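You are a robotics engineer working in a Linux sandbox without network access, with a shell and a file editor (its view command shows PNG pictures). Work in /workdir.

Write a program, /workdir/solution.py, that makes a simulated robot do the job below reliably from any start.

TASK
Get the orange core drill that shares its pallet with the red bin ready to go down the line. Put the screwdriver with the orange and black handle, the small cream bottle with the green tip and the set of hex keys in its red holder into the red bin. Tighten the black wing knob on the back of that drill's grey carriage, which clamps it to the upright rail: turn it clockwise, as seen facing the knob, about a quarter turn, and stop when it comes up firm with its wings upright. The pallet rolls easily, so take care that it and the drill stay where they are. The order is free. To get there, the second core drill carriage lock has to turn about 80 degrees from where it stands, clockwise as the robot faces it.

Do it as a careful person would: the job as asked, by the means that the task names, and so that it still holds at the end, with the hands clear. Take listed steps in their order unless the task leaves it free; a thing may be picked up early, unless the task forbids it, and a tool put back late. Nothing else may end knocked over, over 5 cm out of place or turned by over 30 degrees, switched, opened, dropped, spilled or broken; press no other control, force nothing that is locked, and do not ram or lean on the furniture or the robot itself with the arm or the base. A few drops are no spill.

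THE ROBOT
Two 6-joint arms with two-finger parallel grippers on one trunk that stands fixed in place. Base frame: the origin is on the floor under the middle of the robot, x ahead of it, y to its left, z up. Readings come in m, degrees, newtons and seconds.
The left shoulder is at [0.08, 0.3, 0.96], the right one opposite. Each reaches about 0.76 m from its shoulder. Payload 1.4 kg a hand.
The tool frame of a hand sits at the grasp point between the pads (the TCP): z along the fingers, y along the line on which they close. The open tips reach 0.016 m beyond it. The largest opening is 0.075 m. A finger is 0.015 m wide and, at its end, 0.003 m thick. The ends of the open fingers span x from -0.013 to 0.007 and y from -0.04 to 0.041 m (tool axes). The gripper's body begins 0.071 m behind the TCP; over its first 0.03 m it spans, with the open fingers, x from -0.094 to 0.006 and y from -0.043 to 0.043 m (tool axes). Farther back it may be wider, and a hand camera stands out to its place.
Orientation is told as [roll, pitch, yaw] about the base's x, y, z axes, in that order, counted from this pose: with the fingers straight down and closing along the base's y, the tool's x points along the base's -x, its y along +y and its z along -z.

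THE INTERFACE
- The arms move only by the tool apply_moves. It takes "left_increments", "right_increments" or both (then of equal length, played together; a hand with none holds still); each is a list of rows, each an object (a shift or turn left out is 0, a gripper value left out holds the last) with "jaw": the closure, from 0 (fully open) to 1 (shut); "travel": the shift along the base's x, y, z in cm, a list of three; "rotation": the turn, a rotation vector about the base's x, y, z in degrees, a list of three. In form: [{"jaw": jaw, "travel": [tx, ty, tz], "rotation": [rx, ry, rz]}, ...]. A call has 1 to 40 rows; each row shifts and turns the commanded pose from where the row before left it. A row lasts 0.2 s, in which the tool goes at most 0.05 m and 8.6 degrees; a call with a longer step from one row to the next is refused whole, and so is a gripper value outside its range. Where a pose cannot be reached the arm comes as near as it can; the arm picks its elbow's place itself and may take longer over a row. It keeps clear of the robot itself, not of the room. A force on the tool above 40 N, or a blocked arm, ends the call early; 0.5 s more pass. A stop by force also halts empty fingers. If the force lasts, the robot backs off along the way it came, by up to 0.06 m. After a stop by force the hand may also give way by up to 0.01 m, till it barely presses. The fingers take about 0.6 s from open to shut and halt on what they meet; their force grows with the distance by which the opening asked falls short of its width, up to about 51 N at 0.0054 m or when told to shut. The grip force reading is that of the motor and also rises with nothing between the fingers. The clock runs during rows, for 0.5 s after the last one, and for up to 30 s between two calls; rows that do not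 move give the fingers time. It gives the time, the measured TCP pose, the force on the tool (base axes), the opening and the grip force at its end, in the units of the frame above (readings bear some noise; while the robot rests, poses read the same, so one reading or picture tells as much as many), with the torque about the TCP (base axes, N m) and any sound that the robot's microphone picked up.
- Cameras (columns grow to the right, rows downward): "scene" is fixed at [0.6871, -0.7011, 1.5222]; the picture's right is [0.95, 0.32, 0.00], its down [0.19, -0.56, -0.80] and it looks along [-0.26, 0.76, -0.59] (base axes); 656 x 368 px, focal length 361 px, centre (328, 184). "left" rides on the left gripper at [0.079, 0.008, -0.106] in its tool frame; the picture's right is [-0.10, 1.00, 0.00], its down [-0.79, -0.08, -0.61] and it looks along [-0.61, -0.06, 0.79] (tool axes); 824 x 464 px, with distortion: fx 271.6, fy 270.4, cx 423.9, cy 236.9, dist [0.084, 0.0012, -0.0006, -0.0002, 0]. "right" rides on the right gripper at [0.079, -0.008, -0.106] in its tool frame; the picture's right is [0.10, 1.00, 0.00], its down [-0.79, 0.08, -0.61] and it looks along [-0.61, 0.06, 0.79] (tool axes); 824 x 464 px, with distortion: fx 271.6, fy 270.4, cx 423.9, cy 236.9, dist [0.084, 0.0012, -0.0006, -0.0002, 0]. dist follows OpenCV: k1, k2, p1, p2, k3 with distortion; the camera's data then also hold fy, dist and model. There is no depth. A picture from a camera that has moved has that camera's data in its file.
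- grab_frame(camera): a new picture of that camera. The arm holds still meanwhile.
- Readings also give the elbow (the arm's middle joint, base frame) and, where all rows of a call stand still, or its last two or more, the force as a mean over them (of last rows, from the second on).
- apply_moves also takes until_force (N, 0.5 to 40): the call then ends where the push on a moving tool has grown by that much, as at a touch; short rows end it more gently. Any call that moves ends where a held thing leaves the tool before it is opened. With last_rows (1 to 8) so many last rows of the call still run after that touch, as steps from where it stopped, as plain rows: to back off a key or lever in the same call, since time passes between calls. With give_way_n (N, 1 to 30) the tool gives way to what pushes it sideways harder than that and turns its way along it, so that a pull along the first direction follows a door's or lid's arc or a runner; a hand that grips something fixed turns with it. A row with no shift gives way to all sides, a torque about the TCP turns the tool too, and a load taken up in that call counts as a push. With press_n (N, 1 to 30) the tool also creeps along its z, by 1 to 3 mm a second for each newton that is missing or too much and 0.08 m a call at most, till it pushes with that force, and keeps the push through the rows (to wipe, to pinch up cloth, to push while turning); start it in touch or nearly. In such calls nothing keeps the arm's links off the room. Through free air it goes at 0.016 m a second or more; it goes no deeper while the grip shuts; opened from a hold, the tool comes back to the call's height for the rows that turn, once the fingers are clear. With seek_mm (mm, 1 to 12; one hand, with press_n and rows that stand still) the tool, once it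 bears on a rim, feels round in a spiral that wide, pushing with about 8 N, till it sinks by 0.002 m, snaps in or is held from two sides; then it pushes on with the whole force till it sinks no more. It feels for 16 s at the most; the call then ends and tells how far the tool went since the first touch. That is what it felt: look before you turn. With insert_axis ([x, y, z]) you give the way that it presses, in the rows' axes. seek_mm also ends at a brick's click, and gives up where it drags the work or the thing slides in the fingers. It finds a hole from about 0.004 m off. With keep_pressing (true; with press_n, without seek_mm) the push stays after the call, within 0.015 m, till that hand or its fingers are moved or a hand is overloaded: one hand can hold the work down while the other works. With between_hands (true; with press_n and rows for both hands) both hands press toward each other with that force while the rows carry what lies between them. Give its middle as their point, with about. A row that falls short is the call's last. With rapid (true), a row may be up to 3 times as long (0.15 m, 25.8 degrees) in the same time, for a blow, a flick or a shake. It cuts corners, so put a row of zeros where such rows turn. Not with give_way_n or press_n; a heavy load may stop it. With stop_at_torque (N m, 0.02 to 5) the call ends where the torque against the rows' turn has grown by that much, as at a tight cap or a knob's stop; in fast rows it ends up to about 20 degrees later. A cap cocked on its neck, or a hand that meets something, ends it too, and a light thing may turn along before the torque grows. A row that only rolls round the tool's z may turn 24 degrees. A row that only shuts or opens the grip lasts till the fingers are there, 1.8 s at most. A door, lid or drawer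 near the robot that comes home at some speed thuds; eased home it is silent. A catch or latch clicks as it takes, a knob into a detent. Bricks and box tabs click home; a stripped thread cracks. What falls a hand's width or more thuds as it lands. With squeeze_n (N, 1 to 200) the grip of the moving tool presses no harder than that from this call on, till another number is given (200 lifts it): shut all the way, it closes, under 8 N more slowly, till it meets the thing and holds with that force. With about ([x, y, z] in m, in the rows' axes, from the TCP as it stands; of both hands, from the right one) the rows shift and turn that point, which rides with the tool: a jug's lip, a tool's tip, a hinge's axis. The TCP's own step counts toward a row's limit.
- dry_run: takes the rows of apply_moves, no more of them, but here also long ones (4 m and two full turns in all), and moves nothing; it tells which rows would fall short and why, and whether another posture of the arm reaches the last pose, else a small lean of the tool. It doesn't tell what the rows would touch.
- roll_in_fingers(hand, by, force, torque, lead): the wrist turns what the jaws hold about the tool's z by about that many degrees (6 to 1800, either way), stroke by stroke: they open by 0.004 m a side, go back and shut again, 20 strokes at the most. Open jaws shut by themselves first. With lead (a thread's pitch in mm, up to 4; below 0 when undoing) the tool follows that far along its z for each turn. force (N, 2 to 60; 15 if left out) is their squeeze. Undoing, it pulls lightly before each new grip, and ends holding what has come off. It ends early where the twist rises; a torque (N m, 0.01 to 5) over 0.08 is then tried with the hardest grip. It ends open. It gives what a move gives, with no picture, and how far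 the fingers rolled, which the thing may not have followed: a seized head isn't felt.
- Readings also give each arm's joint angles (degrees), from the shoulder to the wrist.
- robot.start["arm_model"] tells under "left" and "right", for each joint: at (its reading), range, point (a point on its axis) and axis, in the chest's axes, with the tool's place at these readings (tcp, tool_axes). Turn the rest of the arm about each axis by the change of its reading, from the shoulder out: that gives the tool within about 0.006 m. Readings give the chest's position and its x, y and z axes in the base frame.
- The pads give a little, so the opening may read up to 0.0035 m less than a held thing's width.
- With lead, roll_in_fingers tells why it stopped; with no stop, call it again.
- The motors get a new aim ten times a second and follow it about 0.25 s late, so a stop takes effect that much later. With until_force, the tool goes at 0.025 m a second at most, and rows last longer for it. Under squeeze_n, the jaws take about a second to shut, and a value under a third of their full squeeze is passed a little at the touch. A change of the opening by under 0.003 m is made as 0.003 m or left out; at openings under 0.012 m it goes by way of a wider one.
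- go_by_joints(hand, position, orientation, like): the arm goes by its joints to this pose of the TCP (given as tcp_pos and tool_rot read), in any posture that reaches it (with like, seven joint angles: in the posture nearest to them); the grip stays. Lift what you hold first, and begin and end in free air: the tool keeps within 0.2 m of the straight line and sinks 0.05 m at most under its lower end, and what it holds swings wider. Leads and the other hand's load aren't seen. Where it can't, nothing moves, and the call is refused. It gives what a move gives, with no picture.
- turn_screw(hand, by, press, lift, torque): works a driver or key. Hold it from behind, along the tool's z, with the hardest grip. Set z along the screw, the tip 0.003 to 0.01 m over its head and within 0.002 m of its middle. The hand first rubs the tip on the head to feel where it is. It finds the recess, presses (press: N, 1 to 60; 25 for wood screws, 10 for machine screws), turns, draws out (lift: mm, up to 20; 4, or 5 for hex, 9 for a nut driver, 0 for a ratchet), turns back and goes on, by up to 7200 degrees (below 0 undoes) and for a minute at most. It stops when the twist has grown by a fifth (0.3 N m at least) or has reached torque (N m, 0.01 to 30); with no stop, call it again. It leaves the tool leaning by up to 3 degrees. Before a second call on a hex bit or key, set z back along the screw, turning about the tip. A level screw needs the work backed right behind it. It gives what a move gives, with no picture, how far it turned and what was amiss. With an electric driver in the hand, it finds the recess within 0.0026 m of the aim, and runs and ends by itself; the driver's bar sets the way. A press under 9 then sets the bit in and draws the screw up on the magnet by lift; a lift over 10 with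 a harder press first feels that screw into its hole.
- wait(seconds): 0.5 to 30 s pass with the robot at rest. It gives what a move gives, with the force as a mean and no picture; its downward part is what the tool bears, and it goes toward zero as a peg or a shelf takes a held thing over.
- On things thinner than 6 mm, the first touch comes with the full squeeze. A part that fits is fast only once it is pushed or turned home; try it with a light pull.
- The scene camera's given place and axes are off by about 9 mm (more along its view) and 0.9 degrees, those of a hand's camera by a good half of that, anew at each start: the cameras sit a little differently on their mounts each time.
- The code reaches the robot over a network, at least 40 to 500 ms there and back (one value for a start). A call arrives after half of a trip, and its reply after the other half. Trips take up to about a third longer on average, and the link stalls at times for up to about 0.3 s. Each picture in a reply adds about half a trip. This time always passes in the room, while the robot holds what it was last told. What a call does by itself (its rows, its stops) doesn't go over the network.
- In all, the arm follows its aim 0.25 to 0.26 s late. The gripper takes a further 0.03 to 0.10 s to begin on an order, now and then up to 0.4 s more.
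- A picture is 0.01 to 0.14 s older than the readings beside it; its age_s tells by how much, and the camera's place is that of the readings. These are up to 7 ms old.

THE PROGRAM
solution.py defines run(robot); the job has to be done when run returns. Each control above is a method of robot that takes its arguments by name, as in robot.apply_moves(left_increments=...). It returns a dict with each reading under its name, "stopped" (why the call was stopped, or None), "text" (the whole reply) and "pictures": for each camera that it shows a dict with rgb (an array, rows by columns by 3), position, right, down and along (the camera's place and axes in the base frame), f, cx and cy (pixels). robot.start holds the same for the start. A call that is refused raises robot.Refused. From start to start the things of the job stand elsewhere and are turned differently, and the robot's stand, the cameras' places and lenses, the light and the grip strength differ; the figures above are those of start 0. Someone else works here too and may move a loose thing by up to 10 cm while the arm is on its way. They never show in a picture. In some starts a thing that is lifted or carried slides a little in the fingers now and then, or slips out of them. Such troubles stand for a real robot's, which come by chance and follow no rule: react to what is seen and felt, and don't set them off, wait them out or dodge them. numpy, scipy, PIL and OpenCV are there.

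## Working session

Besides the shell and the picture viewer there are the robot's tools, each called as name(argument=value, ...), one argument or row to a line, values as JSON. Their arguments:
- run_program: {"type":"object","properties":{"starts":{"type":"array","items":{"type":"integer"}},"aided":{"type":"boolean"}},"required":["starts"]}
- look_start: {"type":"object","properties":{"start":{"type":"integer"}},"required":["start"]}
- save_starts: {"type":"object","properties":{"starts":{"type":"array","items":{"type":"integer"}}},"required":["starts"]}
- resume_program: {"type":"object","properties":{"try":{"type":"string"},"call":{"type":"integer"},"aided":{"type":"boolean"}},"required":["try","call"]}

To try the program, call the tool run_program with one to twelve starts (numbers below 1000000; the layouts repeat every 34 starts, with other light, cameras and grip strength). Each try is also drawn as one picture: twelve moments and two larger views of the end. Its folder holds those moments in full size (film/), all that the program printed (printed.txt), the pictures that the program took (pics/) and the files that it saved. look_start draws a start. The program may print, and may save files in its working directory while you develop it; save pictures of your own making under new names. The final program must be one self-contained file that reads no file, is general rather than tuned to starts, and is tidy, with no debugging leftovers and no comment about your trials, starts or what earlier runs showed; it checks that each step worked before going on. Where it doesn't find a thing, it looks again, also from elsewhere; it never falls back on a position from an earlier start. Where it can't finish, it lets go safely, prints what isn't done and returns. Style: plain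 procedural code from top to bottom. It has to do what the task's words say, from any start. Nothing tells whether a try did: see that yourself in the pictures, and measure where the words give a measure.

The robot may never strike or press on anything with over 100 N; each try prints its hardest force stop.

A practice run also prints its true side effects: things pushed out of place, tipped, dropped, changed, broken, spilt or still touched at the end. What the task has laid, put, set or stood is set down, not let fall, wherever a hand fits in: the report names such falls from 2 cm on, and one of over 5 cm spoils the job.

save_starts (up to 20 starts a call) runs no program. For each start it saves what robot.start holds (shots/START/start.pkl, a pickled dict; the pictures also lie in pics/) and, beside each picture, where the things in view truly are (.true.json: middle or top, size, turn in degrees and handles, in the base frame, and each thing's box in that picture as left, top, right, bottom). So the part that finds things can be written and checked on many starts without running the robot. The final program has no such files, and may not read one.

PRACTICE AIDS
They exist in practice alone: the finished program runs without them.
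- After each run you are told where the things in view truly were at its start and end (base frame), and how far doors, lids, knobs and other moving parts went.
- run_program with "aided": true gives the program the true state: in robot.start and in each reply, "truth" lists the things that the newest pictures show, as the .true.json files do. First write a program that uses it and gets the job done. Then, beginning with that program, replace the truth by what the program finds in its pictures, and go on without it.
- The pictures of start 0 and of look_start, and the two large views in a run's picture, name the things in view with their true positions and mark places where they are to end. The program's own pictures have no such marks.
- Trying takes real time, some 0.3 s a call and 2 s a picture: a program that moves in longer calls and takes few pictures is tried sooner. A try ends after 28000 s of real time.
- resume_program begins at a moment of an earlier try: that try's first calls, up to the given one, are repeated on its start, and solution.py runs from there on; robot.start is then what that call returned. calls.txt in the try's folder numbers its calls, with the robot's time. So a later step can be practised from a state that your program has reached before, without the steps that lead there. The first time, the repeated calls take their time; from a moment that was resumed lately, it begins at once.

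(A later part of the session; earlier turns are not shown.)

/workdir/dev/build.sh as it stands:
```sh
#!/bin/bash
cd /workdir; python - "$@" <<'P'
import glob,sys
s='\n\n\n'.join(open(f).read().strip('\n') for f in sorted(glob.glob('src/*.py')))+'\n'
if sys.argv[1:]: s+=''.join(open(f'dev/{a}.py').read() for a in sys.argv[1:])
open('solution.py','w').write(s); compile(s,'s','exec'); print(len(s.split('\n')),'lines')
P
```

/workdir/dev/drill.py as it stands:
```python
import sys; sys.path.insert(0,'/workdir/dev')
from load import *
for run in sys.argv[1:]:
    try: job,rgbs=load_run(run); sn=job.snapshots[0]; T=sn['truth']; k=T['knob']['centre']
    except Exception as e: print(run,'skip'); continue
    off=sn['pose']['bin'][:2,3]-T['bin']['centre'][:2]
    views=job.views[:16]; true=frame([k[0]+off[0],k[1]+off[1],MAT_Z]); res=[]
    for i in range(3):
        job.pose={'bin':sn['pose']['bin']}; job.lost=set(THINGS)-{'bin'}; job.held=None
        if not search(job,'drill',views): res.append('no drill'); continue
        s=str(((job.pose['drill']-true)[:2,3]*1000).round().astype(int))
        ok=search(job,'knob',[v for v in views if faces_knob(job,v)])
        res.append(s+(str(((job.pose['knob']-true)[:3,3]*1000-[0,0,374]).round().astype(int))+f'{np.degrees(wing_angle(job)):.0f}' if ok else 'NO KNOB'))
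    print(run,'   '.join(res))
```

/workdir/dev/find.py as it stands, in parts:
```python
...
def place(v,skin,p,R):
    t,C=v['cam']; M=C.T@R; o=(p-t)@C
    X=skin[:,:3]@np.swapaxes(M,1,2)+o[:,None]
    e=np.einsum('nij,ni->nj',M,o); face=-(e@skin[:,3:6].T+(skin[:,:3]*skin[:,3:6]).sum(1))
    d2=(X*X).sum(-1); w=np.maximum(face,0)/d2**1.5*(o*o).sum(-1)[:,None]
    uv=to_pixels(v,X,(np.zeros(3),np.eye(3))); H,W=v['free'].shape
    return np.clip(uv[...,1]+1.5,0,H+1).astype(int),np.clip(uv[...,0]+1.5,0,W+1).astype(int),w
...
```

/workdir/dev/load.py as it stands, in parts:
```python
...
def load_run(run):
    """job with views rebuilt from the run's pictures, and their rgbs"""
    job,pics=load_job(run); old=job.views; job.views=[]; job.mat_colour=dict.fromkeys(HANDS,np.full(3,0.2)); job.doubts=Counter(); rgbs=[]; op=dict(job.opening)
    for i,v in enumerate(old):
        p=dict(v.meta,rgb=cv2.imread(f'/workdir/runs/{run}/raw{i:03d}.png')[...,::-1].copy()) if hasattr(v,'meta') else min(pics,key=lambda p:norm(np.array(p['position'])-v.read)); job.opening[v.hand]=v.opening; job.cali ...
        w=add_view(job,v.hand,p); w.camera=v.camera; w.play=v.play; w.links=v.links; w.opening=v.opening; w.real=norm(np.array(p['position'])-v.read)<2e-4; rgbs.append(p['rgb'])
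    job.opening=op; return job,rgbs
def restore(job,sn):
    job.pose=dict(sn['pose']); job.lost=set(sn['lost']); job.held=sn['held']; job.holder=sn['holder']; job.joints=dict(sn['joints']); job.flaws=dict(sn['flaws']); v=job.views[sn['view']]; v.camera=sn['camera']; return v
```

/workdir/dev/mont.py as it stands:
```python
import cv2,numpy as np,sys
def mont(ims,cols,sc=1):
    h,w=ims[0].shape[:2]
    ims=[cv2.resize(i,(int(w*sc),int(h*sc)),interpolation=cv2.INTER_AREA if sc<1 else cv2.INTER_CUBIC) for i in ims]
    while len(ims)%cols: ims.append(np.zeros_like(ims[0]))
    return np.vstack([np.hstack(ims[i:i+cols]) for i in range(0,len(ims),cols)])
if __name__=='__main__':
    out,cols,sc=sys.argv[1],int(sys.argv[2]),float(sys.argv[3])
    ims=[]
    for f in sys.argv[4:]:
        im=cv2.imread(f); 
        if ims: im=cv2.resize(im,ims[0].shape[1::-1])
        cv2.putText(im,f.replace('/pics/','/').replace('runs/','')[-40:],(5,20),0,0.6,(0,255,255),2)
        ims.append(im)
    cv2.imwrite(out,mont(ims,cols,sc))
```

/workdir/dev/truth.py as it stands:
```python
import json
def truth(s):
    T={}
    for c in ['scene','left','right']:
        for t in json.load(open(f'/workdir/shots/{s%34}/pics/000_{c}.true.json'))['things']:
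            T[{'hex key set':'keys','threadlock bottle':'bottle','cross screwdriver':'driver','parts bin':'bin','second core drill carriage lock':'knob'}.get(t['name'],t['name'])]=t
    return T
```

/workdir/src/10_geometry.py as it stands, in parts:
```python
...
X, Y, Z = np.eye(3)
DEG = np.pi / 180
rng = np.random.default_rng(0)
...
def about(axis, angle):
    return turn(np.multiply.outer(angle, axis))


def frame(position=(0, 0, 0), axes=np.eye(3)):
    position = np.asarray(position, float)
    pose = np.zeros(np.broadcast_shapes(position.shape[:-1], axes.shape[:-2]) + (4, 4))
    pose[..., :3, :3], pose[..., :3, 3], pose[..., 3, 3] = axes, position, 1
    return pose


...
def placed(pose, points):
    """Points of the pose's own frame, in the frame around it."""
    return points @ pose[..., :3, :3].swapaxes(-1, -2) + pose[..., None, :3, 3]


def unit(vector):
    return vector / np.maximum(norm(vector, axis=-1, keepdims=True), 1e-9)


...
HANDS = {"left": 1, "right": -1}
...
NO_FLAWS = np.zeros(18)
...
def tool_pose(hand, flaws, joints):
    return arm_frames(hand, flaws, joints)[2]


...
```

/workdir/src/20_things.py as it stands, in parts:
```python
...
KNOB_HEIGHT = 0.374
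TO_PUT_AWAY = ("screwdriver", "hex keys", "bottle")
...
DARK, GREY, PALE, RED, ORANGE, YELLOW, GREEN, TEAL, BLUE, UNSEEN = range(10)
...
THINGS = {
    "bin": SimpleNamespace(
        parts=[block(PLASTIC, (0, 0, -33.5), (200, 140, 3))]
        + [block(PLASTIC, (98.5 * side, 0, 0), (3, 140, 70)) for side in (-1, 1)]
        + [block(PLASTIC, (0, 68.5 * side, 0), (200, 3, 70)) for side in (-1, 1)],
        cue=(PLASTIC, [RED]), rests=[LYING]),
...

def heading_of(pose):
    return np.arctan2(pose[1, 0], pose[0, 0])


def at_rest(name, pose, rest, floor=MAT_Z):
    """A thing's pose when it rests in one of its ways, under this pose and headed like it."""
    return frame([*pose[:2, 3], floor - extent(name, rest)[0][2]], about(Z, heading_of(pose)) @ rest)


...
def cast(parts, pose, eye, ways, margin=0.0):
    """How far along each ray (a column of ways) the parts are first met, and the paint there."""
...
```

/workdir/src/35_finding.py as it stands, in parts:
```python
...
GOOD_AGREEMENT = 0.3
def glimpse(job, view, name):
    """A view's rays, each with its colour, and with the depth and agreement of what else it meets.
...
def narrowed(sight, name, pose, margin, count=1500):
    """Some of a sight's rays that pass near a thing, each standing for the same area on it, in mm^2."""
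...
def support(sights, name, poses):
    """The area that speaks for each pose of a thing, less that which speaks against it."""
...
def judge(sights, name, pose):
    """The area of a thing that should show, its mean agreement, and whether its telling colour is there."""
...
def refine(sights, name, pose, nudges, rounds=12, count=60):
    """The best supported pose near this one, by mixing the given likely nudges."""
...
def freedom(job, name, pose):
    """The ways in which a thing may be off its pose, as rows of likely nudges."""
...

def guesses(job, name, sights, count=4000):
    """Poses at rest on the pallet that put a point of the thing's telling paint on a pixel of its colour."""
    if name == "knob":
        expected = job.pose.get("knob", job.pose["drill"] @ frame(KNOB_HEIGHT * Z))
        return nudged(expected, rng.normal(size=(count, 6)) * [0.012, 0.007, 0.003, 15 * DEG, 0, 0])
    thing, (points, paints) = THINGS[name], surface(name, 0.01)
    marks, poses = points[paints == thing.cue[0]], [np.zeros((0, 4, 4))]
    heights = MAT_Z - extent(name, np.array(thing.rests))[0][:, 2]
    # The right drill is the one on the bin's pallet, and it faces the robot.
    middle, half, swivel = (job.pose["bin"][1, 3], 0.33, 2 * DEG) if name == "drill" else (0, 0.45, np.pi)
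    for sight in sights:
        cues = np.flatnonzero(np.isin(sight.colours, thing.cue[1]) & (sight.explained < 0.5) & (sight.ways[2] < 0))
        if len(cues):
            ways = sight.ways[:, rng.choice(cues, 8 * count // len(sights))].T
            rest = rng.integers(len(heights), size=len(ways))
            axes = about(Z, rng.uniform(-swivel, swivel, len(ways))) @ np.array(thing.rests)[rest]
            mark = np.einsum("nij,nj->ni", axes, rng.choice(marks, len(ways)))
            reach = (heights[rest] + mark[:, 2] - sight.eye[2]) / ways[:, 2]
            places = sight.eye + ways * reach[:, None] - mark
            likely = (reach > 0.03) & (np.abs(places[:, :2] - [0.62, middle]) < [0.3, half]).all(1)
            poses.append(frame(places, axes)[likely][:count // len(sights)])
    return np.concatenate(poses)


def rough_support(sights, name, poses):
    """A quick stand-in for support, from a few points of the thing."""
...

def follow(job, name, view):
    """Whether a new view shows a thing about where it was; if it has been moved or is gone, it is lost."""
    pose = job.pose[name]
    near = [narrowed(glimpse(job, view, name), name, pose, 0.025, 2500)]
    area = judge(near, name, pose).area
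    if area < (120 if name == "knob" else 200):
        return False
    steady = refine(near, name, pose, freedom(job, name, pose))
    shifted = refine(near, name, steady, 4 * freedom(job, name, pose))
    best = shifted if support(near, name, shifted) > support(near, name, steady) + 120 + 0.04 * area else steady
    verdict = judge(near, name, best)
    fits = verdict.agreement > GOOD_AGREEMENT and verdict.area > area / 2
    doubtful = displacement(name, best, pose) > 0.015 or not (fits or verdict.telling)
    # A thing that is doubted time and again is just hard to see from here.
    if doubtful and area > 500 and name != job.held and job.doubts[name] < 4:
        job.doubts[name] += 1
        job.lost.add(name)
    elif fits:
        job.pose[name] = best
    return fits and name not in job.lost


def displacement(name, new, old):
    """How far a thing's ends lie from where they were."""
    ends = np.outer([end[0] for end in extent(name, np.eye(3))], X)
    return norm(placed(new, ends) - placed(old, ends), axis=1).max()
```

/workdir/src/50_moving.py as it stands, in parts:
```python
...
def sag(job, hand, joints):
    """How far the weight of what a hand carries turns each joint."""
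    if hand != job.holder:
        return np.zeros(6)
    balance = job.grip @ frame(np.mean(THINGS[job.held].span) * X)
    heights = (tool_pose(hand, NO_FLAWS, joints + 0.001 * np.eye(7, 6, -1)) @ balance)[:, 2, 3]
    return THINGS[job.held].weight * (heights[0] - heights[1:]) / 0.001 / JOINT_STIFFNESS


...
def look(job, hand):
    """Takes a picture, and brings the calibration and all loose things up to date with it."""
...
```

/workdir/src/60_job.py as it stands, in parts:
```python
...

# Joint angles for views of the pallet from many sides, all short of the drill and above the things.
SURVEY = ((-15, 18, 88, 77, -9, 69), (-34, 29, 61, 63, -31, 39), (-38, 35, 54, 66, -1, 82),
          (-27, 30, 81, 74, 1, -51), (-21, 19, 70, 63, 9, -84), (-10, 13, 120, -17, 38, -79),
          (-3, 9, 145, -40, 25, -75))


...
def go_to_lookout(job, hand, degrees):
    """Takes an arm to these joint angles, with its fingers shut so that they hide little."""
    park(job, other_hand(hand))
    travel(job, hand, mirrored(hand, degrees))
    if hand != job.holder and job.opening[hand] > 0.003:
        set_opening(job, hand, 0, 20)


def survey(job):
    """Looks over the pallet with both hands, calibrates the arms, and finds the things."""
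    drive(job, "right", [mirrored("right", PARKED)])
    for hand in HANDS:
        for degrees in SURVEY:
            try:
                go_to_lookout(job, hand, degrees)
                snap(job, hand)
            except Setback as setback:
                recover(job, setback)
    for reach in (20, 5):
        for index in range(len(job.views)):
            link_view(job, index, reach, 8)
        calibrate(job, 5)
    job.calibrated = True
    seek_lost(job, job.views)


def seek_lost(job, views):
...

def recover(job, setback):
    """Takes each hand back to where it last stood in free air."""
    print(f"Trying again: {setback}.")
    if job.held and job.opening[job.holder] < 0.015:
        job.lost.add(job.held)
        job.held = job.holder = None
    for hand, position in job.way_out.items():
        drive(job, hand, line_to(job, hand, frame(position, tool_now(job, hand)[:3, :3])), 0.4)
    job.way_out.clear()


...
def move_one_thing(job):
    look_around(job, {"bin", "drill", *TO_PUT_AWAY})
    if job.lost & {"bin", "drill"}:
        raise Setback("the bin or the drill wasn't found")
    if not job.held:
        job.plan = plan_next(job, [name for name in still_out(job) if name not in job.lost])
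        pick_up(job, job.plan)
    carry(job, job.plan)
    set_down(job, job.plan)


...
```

View /workdir/runs/015_start25/film.png

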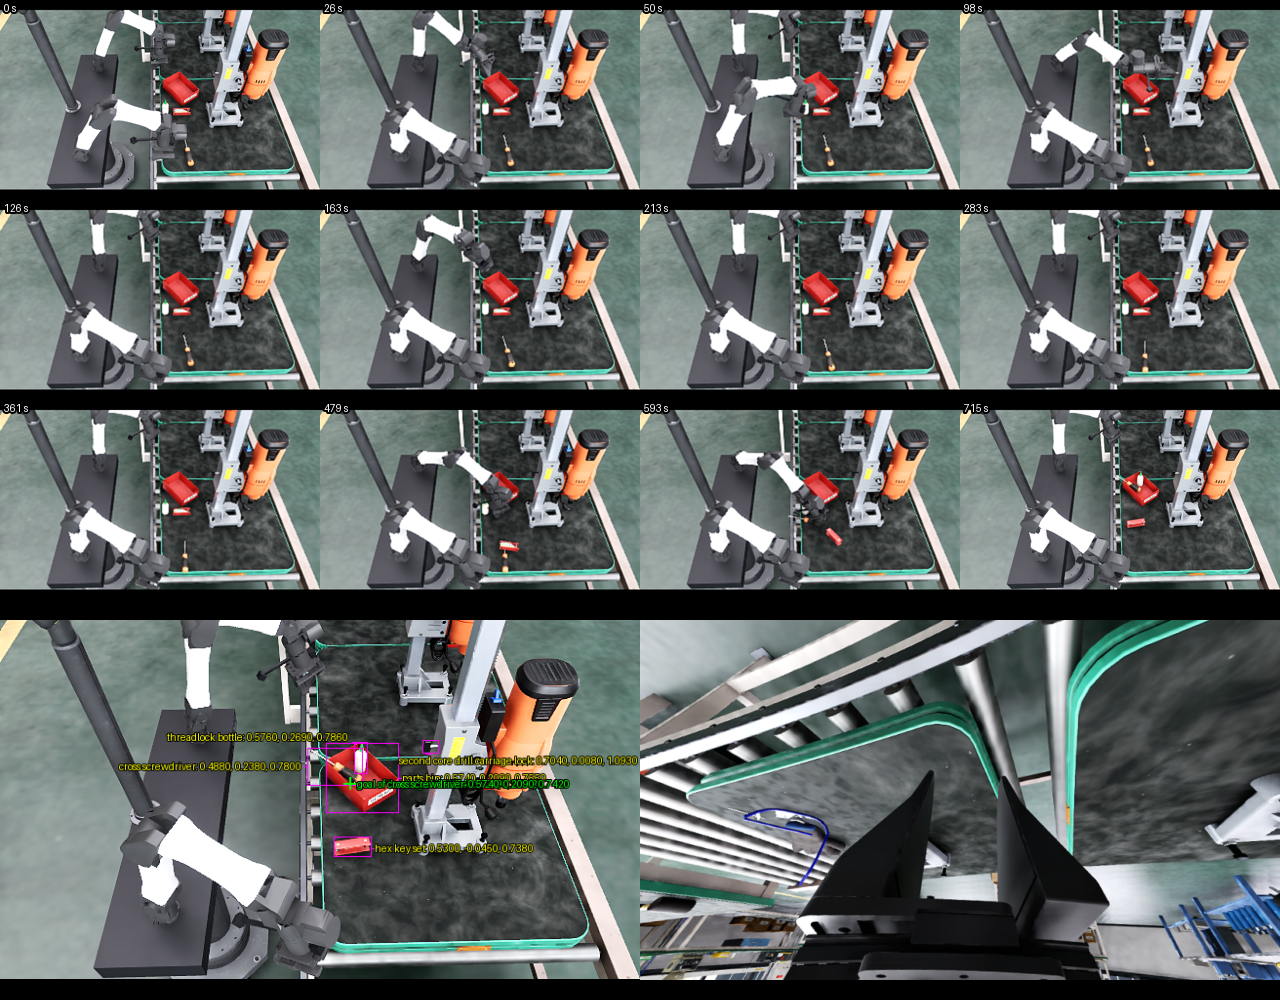

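```bash
cd /workdir; python - <<'E'
import sys; sys.path.insert(0,'/workdir/dev'); from sub import sub
sub('35','''def search(job, name, views):''','''def turned_over(name, pose):
    """The pose itself, and all the ways in which the thing could rest with its body in the same place."""
    body = np.mean(THINGS[name].span) * X[None]
    poses = np.array([pose] + [at_rest(name, pose, about(Z, half_turn) @ rest)
                               for rest in THINGS[name].rests for half_turn in (0, np.pi)])
    poses[:, :2, 3] += (placed(pose, body) - placed(poses, body))[:, 0, :2]
    return poses


def search(job, name, views):''')
sub('35','''            near = [narrowed(sight, name, pose, 0.006 * boldness, 3000 // len(sights)) for sight in sights]
            if name in TO_PUT_AWAY:
                turned = np.array([pose] + [at_rest(name, pose, about(Z, half_turn) @ rest)
                                            for rest in THINGS[name].rests for half_turn in (0, np.pi)])
                pose = turned[support(near, name, turned).argmax()]
''','''            near = [narrowed(sight, name, pose, 0.006 * boldness, 3000 // len(sights)) for sight in sights]
            if name in TO_PUT_AWAY:
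                turned = turned_over(name, pose)
                pose = turned[support(near, name, turned).argmax()]
''')
E
cat > dev/refind.py <<'E'
# re-find each thing from the 10 downward survey views, others known; then again with the thing blanked out (phantoms)
from load import *
for run in sys.argv[1:]:
    try: job,rgbs=load_run(run); sn=job.snapshots[0]
    except Exception as e: print(run,'skip'); continue
    views=[job.views[i] for i in (2,3,4,5,6,9,10,11,12,13)]; out=[]
    for n in TO_PUT_AWAY:
        restore(job,sn); p0=job.pose[n].copy(); t=sn['truth'].get(n)
        for k in range(2):
            job.lost={n}; ok=search(job,n,views)
            if not ok: out.append(f'{n[:3]} NONE'); continue
            near=[narrowed(glimpse(job,v,n),n,job.pose[n],0.009,300) for v in views]; j=judge(near,n,job.pose[n])
            out.append(f'{n[:3]} {displacement(n,job.pose[n],p0)*1000:.0f}'+(f' a{j.agreement:.2f}/{j.area:.0f}' if k else ''))
        job.pose[n]=p0; keep=[v.colours for v in views]
        for v in views:
            d,_=cast(THINGS[n].parts,p0,v.camera[:3,3],np.float32(v.camera[:3,:3])@v.ways,0.008); v.colours=np.where(np.isfinite(d)&(v.colours!=UNSEEN),DARK,v.colours)
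        job.lost={n}
        if search(job,n,views):
            near=[narrowed(glimpse(job,v,n),n,job.pose[n],0.009,300) for v in views]; j=judge(near,n,job.pose[n])
            out.append(f'PHANTOM {(job.pose[n][:2,3]*1000).round()} a{j.agreement:.2f}/{j.area:.0f}')
        for v,c in zip(views,keep): v.colours=c
    print(run,' | '.join(out),flush=True)
E
cd dev; export OMP_NUM_THREADS=1; R=($(cd ../runs; ls -d 015_* 014_*)); (timeout 570 python refind.py ${R[@]:0:11} > /tmp/a.txt 2>&1 & timeout 570 python refind.py ${R[@]:11} > /tmp/b.txt 2>&1; wait); cat /tmp/a.txt /tmp/b.txt
```

```text
014_start0 scr 4 | scr 3 a0.82/7334 | PHANTOM [ 857. -352.] a0.52/3470 | hex 2 | hex 1 a0.86/29828 | bot 1 | bot 1 a0.91/21278
014_start11 scr 322 | scr 3 a0.89/11412 | hex 4 | hex 4 a0.84/33184 | bot 3 | bot 3 a0.93/17620
014_start13 scr 4 | scr 4 a0.88/8269 | PHANTOM [ 831. -450.] a0.44/1956 | hex 1 | hex 1 a0.87/29880 | bot 2 | bot 2 a0.88/9834
014_start14 skip
014_start15 scr 3 | scr 319 a0.72/4589 | PHANTOM [ 765. -487.] a0.33/1817 | hex 1 | hex 2 a0.84/29901 | bot 1 | bot 1 a0.92/19949
014_start18 scr 6 | scr 6 a0.84/10854 | hex 2 | hex 2 a0.87/29286 | bot 1 | bot 2 a0.93/21512
014_start19 scr 3 | scr 3 a0.84/11229 | hex 2 | hex 2 a0.82/24869 | bot 1 | bot 1 a0.75/21443
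014_start20 scr 2 | scr 1 a0.78/10625 | hex 1 | hex 1 a0.83/29544 | bot 2 | bot 1 a0.93/21934
014_start22 scr 2 | scr 320 a0.68/6619 | PHANTOM [ 987. -345.] a0.65/5515 | hex 1 | hex 2 a0.84/30331 | bot 1 | bot 0 a0.86/20468
014_start8 scr 3 | scr 3 a0.86/8429 | PHANTOM [ 649. -447.] a0.47/1844 | hex 2 | hex 2 a0.82/27237 | bot 1 | bot 1 a0.81/16068
015_start14 scr 1 | scr 3 a0.69/11340 | hex 0 | hex 0 a0.76/30799 | bot 0 | bot 0 a0.84/18726
015_start19 scr 321 | scr 4 a0.84/11737 | hex 1 | hex 1 a0.80/24677 | bot 2 | bot 0 a0.79/21286
015_start20 scr 318 | scr 5 a0.76/10912 | PHANTOM [ 856. -361.] a0.47/4083 | hex 1 | hex 1 a0.84/29976 | bot 1 | bot 2 a0.93/21768
015_start22 scr 3 | scr 4 a0.77/7599 | PHANTOM [ 980. -345.] a0.69/5199 | hex 1 | hex 1 a0.84/30443 | bot 1 | bot 1 a0.87/20534
015_start23 scr 1 | scr 1 a0.88/10062 | PHANTOM [ 759. -410.] a0.65/2097 | hex 0 | hex 2 a0.85/31027 | bot 1 | bot 1 a0.93/22596
015_start24 scr 1 | scr 1 a0.85/9338 | hex 1 | hex 1 a0.84/30732 | bot 1 | bot 2 a0.85/18916
015_start25 scr 2 | scr 1 a0.77/9969 | hex 1 | hex 0 a0.78/30798 | bot 1 | bot 0 a0.91/16242
015_start26 scr 3 | scr 1 a0.82/11067 | PHANTOM [ 870. -406.] a0.47/3689 | hex 1 | hex 1 a0.85/34997 | bot 1 | bot 2 a0.95/22682
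015_start27 scr 4 | scr 2 a0.86/10416 | PHANTOM [ 857. -398.] a0.62/2381 | hex 1 | hex 2 a0.85/35116 | bot 0 | bot 2 a0.90/14369
015_start28 scr 4 | scr 2 a0.84/10621 | hex 1 | hex 1 a0.84/29679 | bot 1 | bot 1 a0.91/16528
015_start29 scr 2 | scr 1 a0.80/8561 | PHANTOM [ 743. -390.] a0.35/2281 | hex 1 | hex 1 a0.83/31210 | bot 2 | bot 1 a0.94/13681
015_start31 scr 4 | scr 1 a0.84/7527 | hex 2 | hex 2 a0.85/30956 | bot 1 | bot 1 a0.93/17195
```

```bash
cd /workdir; python - <<'E'
import sys; sys.path.insert(0,'/workdir/dev'); from sub import sub
s=open('src/35_finding.py').read()
a=s.index('def turned_over'); b=s.index('def follow')
s=s[:a]+'''def turned_over(name, pose):
    """All the ways in which a thing could rest with its body where this pose has it."""
    poses = np.array([at_rest(name, pose, about(Z, half_turn) @ rest)
                      for rest in THINGS[name].rests for half_turn in (0, np.pi)])
    poses[:, :2, 3] += (body_of(name, pose) - body_of(name, poses))[:, :2]
    return poses


def examine(job, name, sights, pose):
    """The best pose near a guess, its support, and whether it looks like the thing."""
    for boldness in (4, 1.5):
        near = [narrowed(sight, name, pose, 0.006 * boldness, 3000 // len(sights)) for sight in sights]
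        pose = refine(near, name, pose, boldness * freedom(job, name, pose), 10)
    verdict = judge(near, name, pose)
    return SimpleNamespace(pose=pose, support=support(near, name, pose),
                           fits=verdict.telling and verdict.agreement > GOOD_AGREEMENT)


def search(job, name, views):
    """Seeks a thing all over the pallet in these views; whether it was found."""
    sights = [glimpse(job, view, name) for view in views]
    poses, found = guesses(job, name, sights), []
    scores = rough_support(sights, name, poses)
    while np.any(scores > 0) and len(found) < 4:
        pose = poses[scores.argmax()]
        alike = (norm(poses[:, :3, 3] - pose[:3, 3], axis=1) < 0.03) & (np.abs(poses[:, :3, 0] @ pose[:3, 0]) > 0.8)
        scores[alike] = 0
        found.append(examine(job, name, sights, pose))
    if found and name in TO_PUT_AWAY:
        likeliest = max(found, key=lambda find: find.support)
        found += [examine(job, name, sights, pose) for pose in turned_over(name, likeliest.pose)]
    found = [find for find in found if find.fits and find.support > 0]
    if found:
        job.pose[name] = max(found, key=lambda find: find.support).pose
        job.lost.discard(name)
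    return bool(found)


'''+s[b:]
open('src/35_finding.py','w').write(s)
sub('35','''def guesses(job, name, sights, count=4000):''','''def is_likely_place(job, name, poses):
    """The right drill is the one near the bin, and the things to put away are on its pallet."""
    if name == "bin":
        middle, half = (0.62, 0), (0.3, 0.45)
    elif name == "drill":
        middle, half = (0.62, job.pose["bin"][1, 3]), (0.3, 0.33)
    else:
        middle, half = job.pose["drill"][:2, 3] + (-0.12, -0.018), (0.27, 0.32)
    return np.all(np.abs(body_of(name, poses)[:, :2] - middle) < half, axis=1)


def guesses(job, name, sights, count=4000):''')
sub('35','''    # The right drill is the one on the bin's pallet, and it faces the robot.
    middle, half, swivel = (job.pose["bin"][1, 3], 0.33, 2 * DEG) if name == "drill" else (0, 0.45, np.pi)
''','''    swivel = 2 * DEG if name == "drill" else np.pi
''')
sub('35','''            places = sight.eye + ways * reach[:, None] - mark
            likely = (reach > 0.03) & (np.abs(places[:, :2] - [0.62, middle]) < [0.3, half]).all(1)
            poses.append(frame(places, axes)[likely][:count // len(sights)])
''','''            tried = frame(sight.eye + ways * reach[:, None] - mark, axes)
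            poses.append(tried[(reach > 0.03) & is_likely_place(job, name, tried)][:count // len(sights)])
''')
sub('20','''def heading_of(pose):''','''def body_of(name, pose):
    """The middle of the part by which a thing is gripped, which is also about where its weight is."""
    return pose[..., :3, 3] + np.mean(getattr(THINGS[name], "span", 0)) * pose[..., :3, 0]


def heading_of(pose):''')
sub('50','''    balance = job.grip @ frame(np.mean(THINGS[job.held].span) * X)
    heights = (tool_pose(hand, NO_FLAWS, joints + 0.001 * np.eye(7, 6, -1)) @ balance)[:, 2, 3]
''','''    heights = body_of(job.held, tool_pose(hand, NO_FLAWS, joints + 0.001 * np.eye(7, 6, -1)) @ job.grip)[:, 2]
''')
E
cd dev; export OMP_NUM_THREADS=1; R=($(cd ../runs; ls -d 015_* 014_*)); (timeout 570 python refind.py ${R[@]:0:11} > /tmp/a.txt 2>&1 & timeout 570 python refind.py ${R[@]:11} > /tmp/b.txt 2>&1; wait); cat /tmp/a.txt /tmp/b.txt
```

```text
014_start0 scr 4 | scr 4 a0.80/7571 | hex 1 | hex 1 a0.86/29677 | bot 1 | bot 1 a0.91/21270
014_start11 scr 5 | scr 3 a0.92/11356 | hex 4 | hex 3 a0.83/33240 | bot 3 | bot 3 a0.95/17636
014_start13 scr 4 | scr 5 a0.86/8498 | hex 2 | hex 2 a0.85/29005 | bot 1 | bot 1 a0.87/9715
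014_start14 skip
014_start15 scr 4 | scr 4 a0.76/6147 | PHANTOM [ 758. -488.] a0.35/1663 | hex 1 | hex 2 a0.85/29449 | bot 1 | bot 1 a0.93/19739
014_start18 scr 4 | scr 8 a0.84/10780 | hex 1 | hex 1 a0.86/28883 | bot 1 | bot 2 a0.93/21644
014_start19 scr 3 | scr 4 a0.83/11559 | hex 2 | hex 2 a0.80/25008 | bot 1 | bot 1 a0.76/21389
014_start20 scr 3 | scr 1 a0.78/10183 | hex 1 | hex 1 a0.85/30451 | bot 1 | bot 2 a0.93/21827
014_start22 scr 2 | scr 4 a0.76/7891 | hex 1 | hex 1 a0.82/30218 | bot 1 | bot 0 a0.87/20176
014_start8 scr 2 | scr 4 a0.86/8624 | hex 2 | hex 2 a0.80/26547 | bot 1 | bot 1 a0.81/15993
015_start14 scr 3 | scr 3 a0.67/11340 | hex 0 | hex 1 a0.78/30765 | bot 0 | bot 0 a0.86/18400
015_start19 scr 5 | scr 5 a0.83/11640 | hex 1 | hex 2 a0.81/24416 | bot 1 | bot 2 a0.77/21446
015_start20 scr 3 | scr 2 a0.78/10596 | hex 1 | hex 2 a0.83/29903 | bot 2 | bot 1 a0.92/22032
015_start22 scr 3 | scr 3 a0.76/7505 | hex 1 | hex 1 a0.83/30344 | bot 1 | bot 1 a0.85/20737
015_start23 scr 1 | scr 2 a0.87/10136 | hex 1 | hex 1 a0.86/30795 | bot 1 | bot 1 a0.94/22526
015_start24 scr 1 | scr 2 a0.83/9041 | hex 1 | hex 1 a0.85/30788 | bot 1 | bot 1 a0.85/19052
015_start25 scr 1 | scr 2 a0.76/9805 | hex 1 | hex 0 a0.79/31072 | bot 1 | bot 0 a0.91/16333
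015_start26 scr 3 | scr 4 a0.81/10590 | hex 1 | hex 1 a0.86/34624 | bot 1 | bot 2 a0.96/22353
015_start27 scr 3 | scr 2 a0.91/10066 | hex 2 | hex 1 a0.85/35018 | bot 0 | bot 0 a0.91/14345
015_start28 scr 2 | scr 2 a0.87/10457 | hex 1 | hex 1 a0.83/29984 | bot 1 | bot 1 a0.89/16747
015_start29 scr 1 | scr 2 a0.84/8654 | hex 2 | hex 1 a0.86/31211 | bot 1 | bot 1 a0.94/13646
015_start31 scr 1 | scr 1 a0.84/7824 | hex 2 | hex 2 a0.85/31465 | bot 1 | bot 1 a0.93/17042
```

```bash
cd /workdir; python - <<'E'
import sys; sys.path.insert(0,'/workdir/dev'); from sub import sub
sub('60','''# Joint angles for views of the pallet from many sides, all short of the drill and above the things.
SURVEY = ((-15, 18, 88, 77, -9, 69), (-34, 29, 61, 63, -31, 39), (-38, 35, 54, 66, -1, 82),
          (-27, 30, 81, 74, 1, -51), (-21, 19, 70, 63, 9, -84), (-10, 13, 120, -17, 38, -79),
          (-3, 9, 145, -40, 25, -75))
''','''# Joint angles for views down on the pallet and ahead to the drill, all short of it and above the things.
LOOKING_DOWN = ((-15, 18, 88, 77, -9, 69), (-34, 29, 61, 63, -31, 39), (-38, 35, 54, 66, -1, 82),
                (-27, 30, 81, 74, 1, -51), (-21, 19, 70, 63, 9, -84))
LOOKING_AHEAD = ((-10, 13, 120, -17, 38, -79), (-3, 9, 145, -40, 25, -75))
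# Each is sought near the one before it, and the loose things near the drill.
LANDMARKS = ("bin", "drill", "knob")
''')
sub('60','''        for degrees in SURVEY:
            try:''','''        for degrees in LOOKING_DOWN + LOOKING_AHEAD:
            try:''')
s=open('src/60_job.py').read()
a=s.index('    seek_lost(job, job.views)'); b=s.index('def recover')
s=s[:a]+'''    seek_landmarks(job, job.views)
    seek_loose_things(job, job.views)


def seek_landmarks(job, views):
    for name in LANDMARKS:
        if name in job.lost:
            usable = [view for view in views if name != "knob" or faces_knob(job, view)]
            if not search(job, name, usable):
                return
            if name == "knob":
                job.pose["drill"][:2, 3] = job.pose["knob"][:2, 3]


def faces_knob(job, view):
    return unit(job.pose["drill"][:3, 3] + KNOB_HEIGHT * Z - view.camera[:3, 3])[0] > 0.7


def seek_loose_things(job, views):
    for name in reversed(TO_PUT_AWAY):
        if name in job.lost and not job.lost & {"bin", "drill"}:
            search(job, name, views)


def look_around(job, wanted):
    """Seeks the wanted things that are lost. The small ones are easily mistaken in just a few views."""
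    lookouts = LOOKING_DOWN + LOOKING_AHEAD * bool(job.lost & wanted & {"drill", "knob"})
    views = []
    for hand in sorted(HANDS, key=lambda hand: hand != job.holder):
        for degrees in lookouts:
            if not job.lost & wanted:
                return
            go_to_lookout(job, hand, degrees + rng.uniform(-3, 3, 6))
            views.append(look(job, hand))
            seek_landmarks(job, views)
    seek_loose_things(job, views)


'''+s[b:]
open('src/60_job.py','w').write(s)
sub('60','''    look_around(job, {"bin", "drill", *TO_PUT_AWAY})
''','''    look_around(job, {"bin"} if job.held else {"bin", "drill", *TO_PUT_AWAY})
''')
E
grep -n "len(sights)" src/35_finding.py
```

```text
119:            ways = sight.ways[:, rng.choice(cues, 8 * count // len(sights))].T
125:            poses.append(tried[(reach > 0.03) & is_likely_place(job, name, tried)][:count // len(sights)])
155:        near = [narrowed(sight, name, pose, 0.006 * boldness, 3000 // len(sights)) for sight in sights]
```

```bash
cd /workdir; python - <<'E'
import sys; sys.path.insert(0,'/workdir/dev'); from sub import sub
s=open('src/60_job.py').read()
a=s.index('    seek_landmarks(job, job.views)'); b=s.index('def recover')
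s=s[:a]+'''    seek_lost(job, job.views)


def seek_lost(job, views):
    """Seeks the bin, then the drill near it, and then all else near the drill."""
    for name in ("bin", "drill", "knob", *reversed(TO_PUT_AWAY)):
        if name in job.lost:
            search(job, name, [view for view in views if name != "knob" or faces_knob(job, view)])
        if name in job.lost & {"bin", "drill"}:
            return
    if "knob" not in job.lost:
        job.pose["drill"][:2, 3] = job.pose["knob"][:2, 3]


def faces_knob(job, view):
    return unit(job.pose["drill"][:3, 3] + KNOB_HEIGHT * Z - view.camera[:3, 3])[0] > 0.7


def look_around(job, wanted):
    """If any of the wanted things is lost, seeks it in new views from all sides, taken with the empty hands."""
    if job.lost & wanted:
        views = []
        for hand in HANDS.keys() - {job.holder}:
            for degrees in LOOKING_DOWN + LOOKING_AHEAD * bool(job.lost & wanted & {"drill", "knob"}):
                go_to_lookout(job, hand, degrees + rng.uniform(-3, 3, 6))
                views.append(look(job, hand))
        seek_lost(job, views)


'''+s[b:]
s=s.replace('''# Each is sought near the one before it, and the loose things near the drill.
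LANDMARKS = ("bin", "drill", "knob")
''','').replace("for hand in HANDS.keys() - {job.holder}:","for hand in sorted(HANDS.keys() - {job.holder}):")
open('src/60_job.py','w').write(s)
E
python dev/mont.py out/a.png 2 1 runs/015_start25/look0{45,46,54,55,69,70}.jpg
```

```text
(no output)
```

View /workdir/out/a.png

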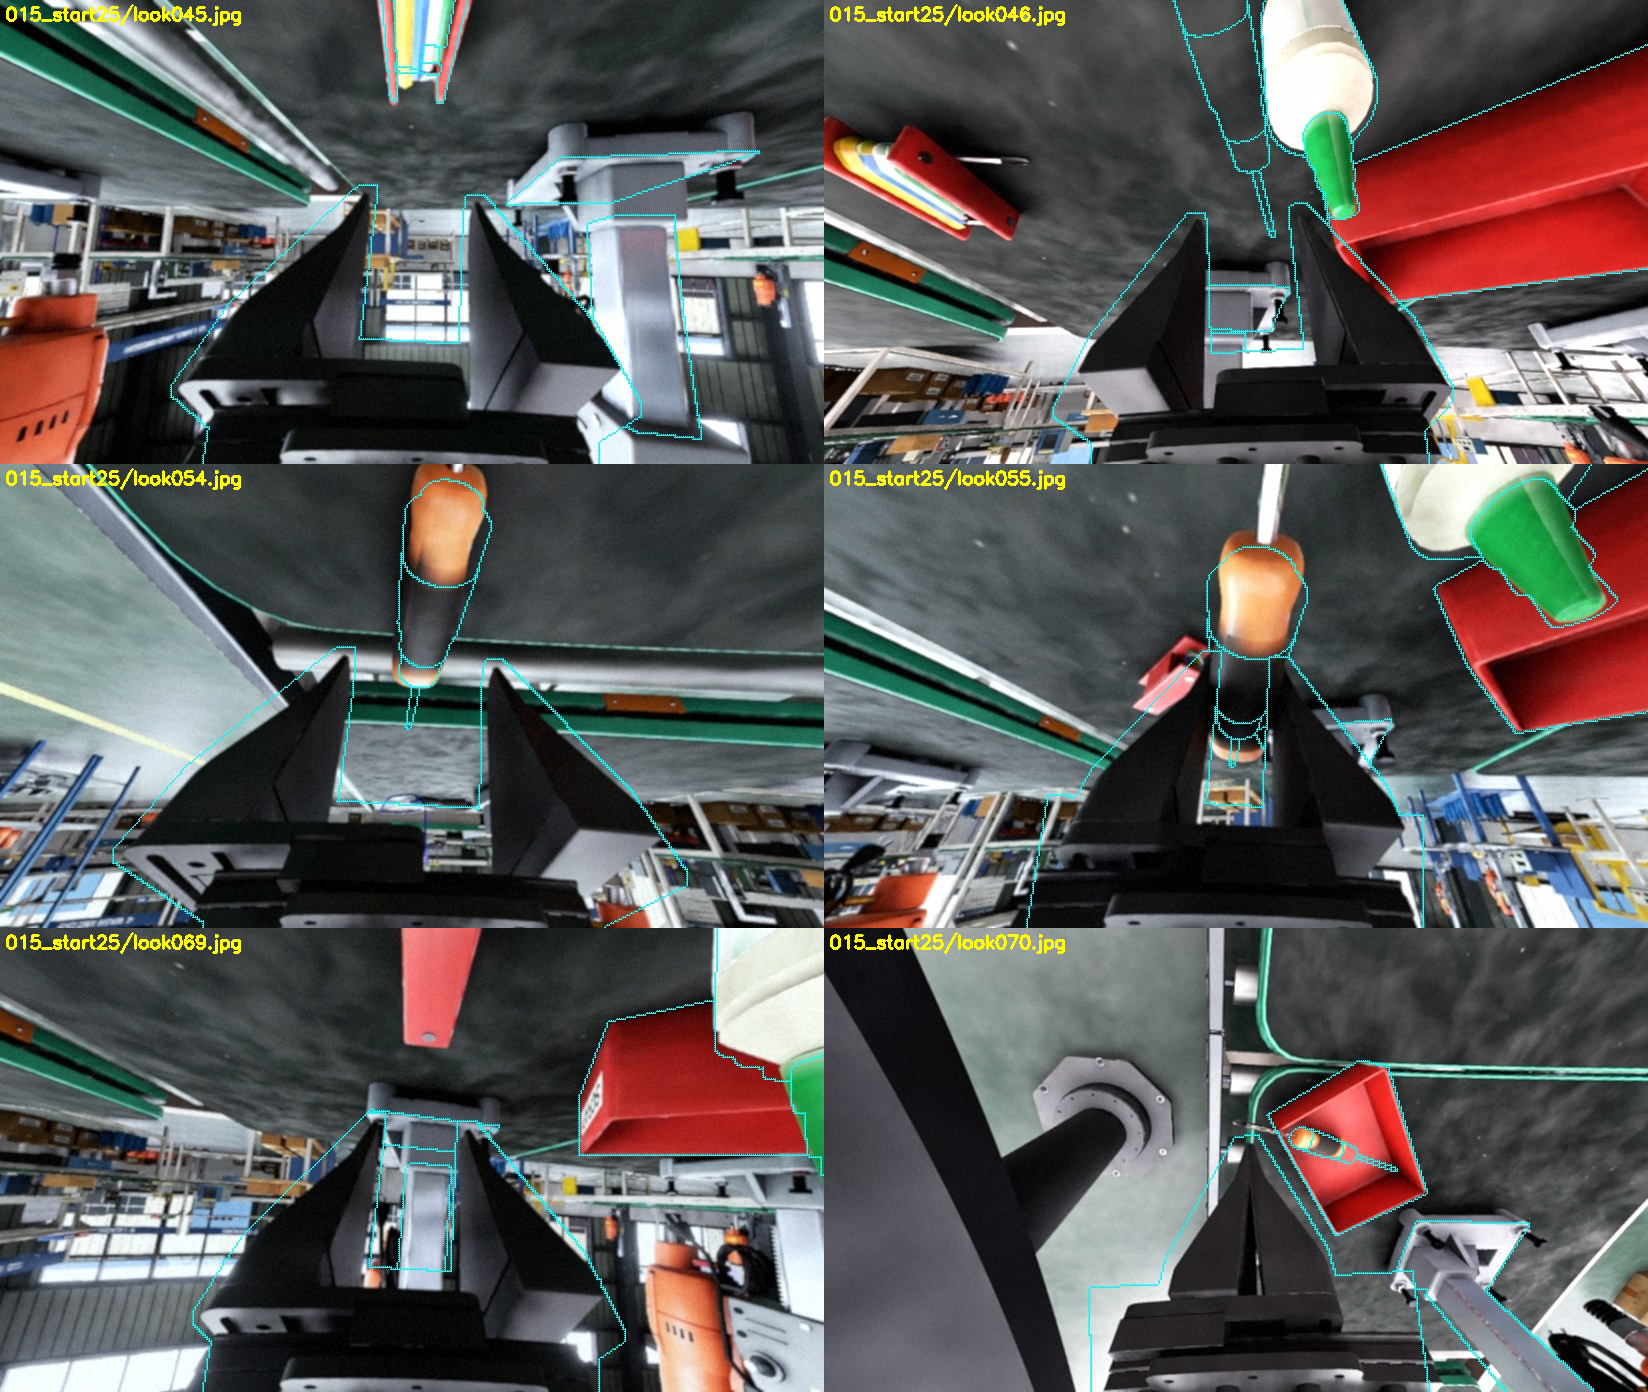

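```bash
cd /workdir; python - <<'E'
import sys; sys.path.insert(0,'/workdir/dev'); from sub import sub
sub('60','''        if name in job.lost:
            search(job, name, [view for view in views if name != "knob" or faces_knob(job, view)])
        if name in job.lost & {"bin", "drill"}:
            return
    if "knob" not in job.lost:
        job.pose["drill"][:2, 3] = job.pose["knob"][:2, 3]
''','''        usable = [view for view in views if name != "knob" or faces_knob(job, view)]
        if name in job.lost and search(job, name, usable) and name == "knob":
            job.pose["drill"][:2, 3] = job.pose["knob"][:2, 3]
        if name in job.lost & {"bin", "drill"}:
            return
''')
E
cd dev; export OMP_NUM_THREADS=1; (python drill.py 015_start14 015_start19 015_start20 015_start22 015_start23 015_start24 > /tmp/a.txt 2>&1 & python drill.py 015_start25 015_start26 015_start27 015_start28 015_start29 015_start31 > /tmp/b.txt 2>&1; wait); cat /tmp/a.txt /tmp/b.txt; cd ..; dev/build.sh hook; python -m pyflakes solution.py 2>&1 | head
```

```text
015_start14 [-4  2][-2  3 -1]-0   [-4  5][-2  2 -1]1   [-6 -1][-1  3 -2]0
015_start19 [-3  1][-7  0 -2]3   [-3 -2][-8  0 -2]1   [-2 -2][-7  0 -2]3
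015_start20 [-9  2][ 0  2 -1]-0   [-1  0][0 2 0]0   [-9  2][0 2 0]1
015_start22 [-7  0][-1  0  0]-1   [-5  4][-1  1  0]-1   [-4 -1][-1  0  0]-1
015_start23 [-2  0][-5  0  0]2   [-2  4][-4  1  0]2   [-1  0][-3  1  0]2
015_start24 [ 0 -5][-2  0 -1]0   [-1 -1][-2  0 -2]0   [-8  3][-1  0 -2]2
015_start25 [-4  1][-4  0 -2]0   [-6 -1][-4  0 -2]3   [-5  2][-4  0 -3]4
015_start26 [-7  4][-2  0 -1]-1   [-4  0][-2  1 -1]-0   [-3 -3][-1  0 -1]1
015_start27 [-5  3][ 0  2 -2]1   [-6  7][-2  2 -2]2   [-3  5][ 0  3 -2]-1
015_start28 [ 2 -1][ 0  3 -1]-3   [-2  4][-1  3 -1]-0   [0 6][ 0  1 -1]-1
015_start29 [-3  0][-3 -1 -1]-1   [-12  -2][-2 -1 -1]-0   [-3  6][-3  0 -1]1
015_start31 [-3 -3][ 0  0 -1]1   [-1  3][-1  1 -1]-0   [-10  -1][ 0  0 -1]2
1622 lines
python3.13: No module named pyflakes
```

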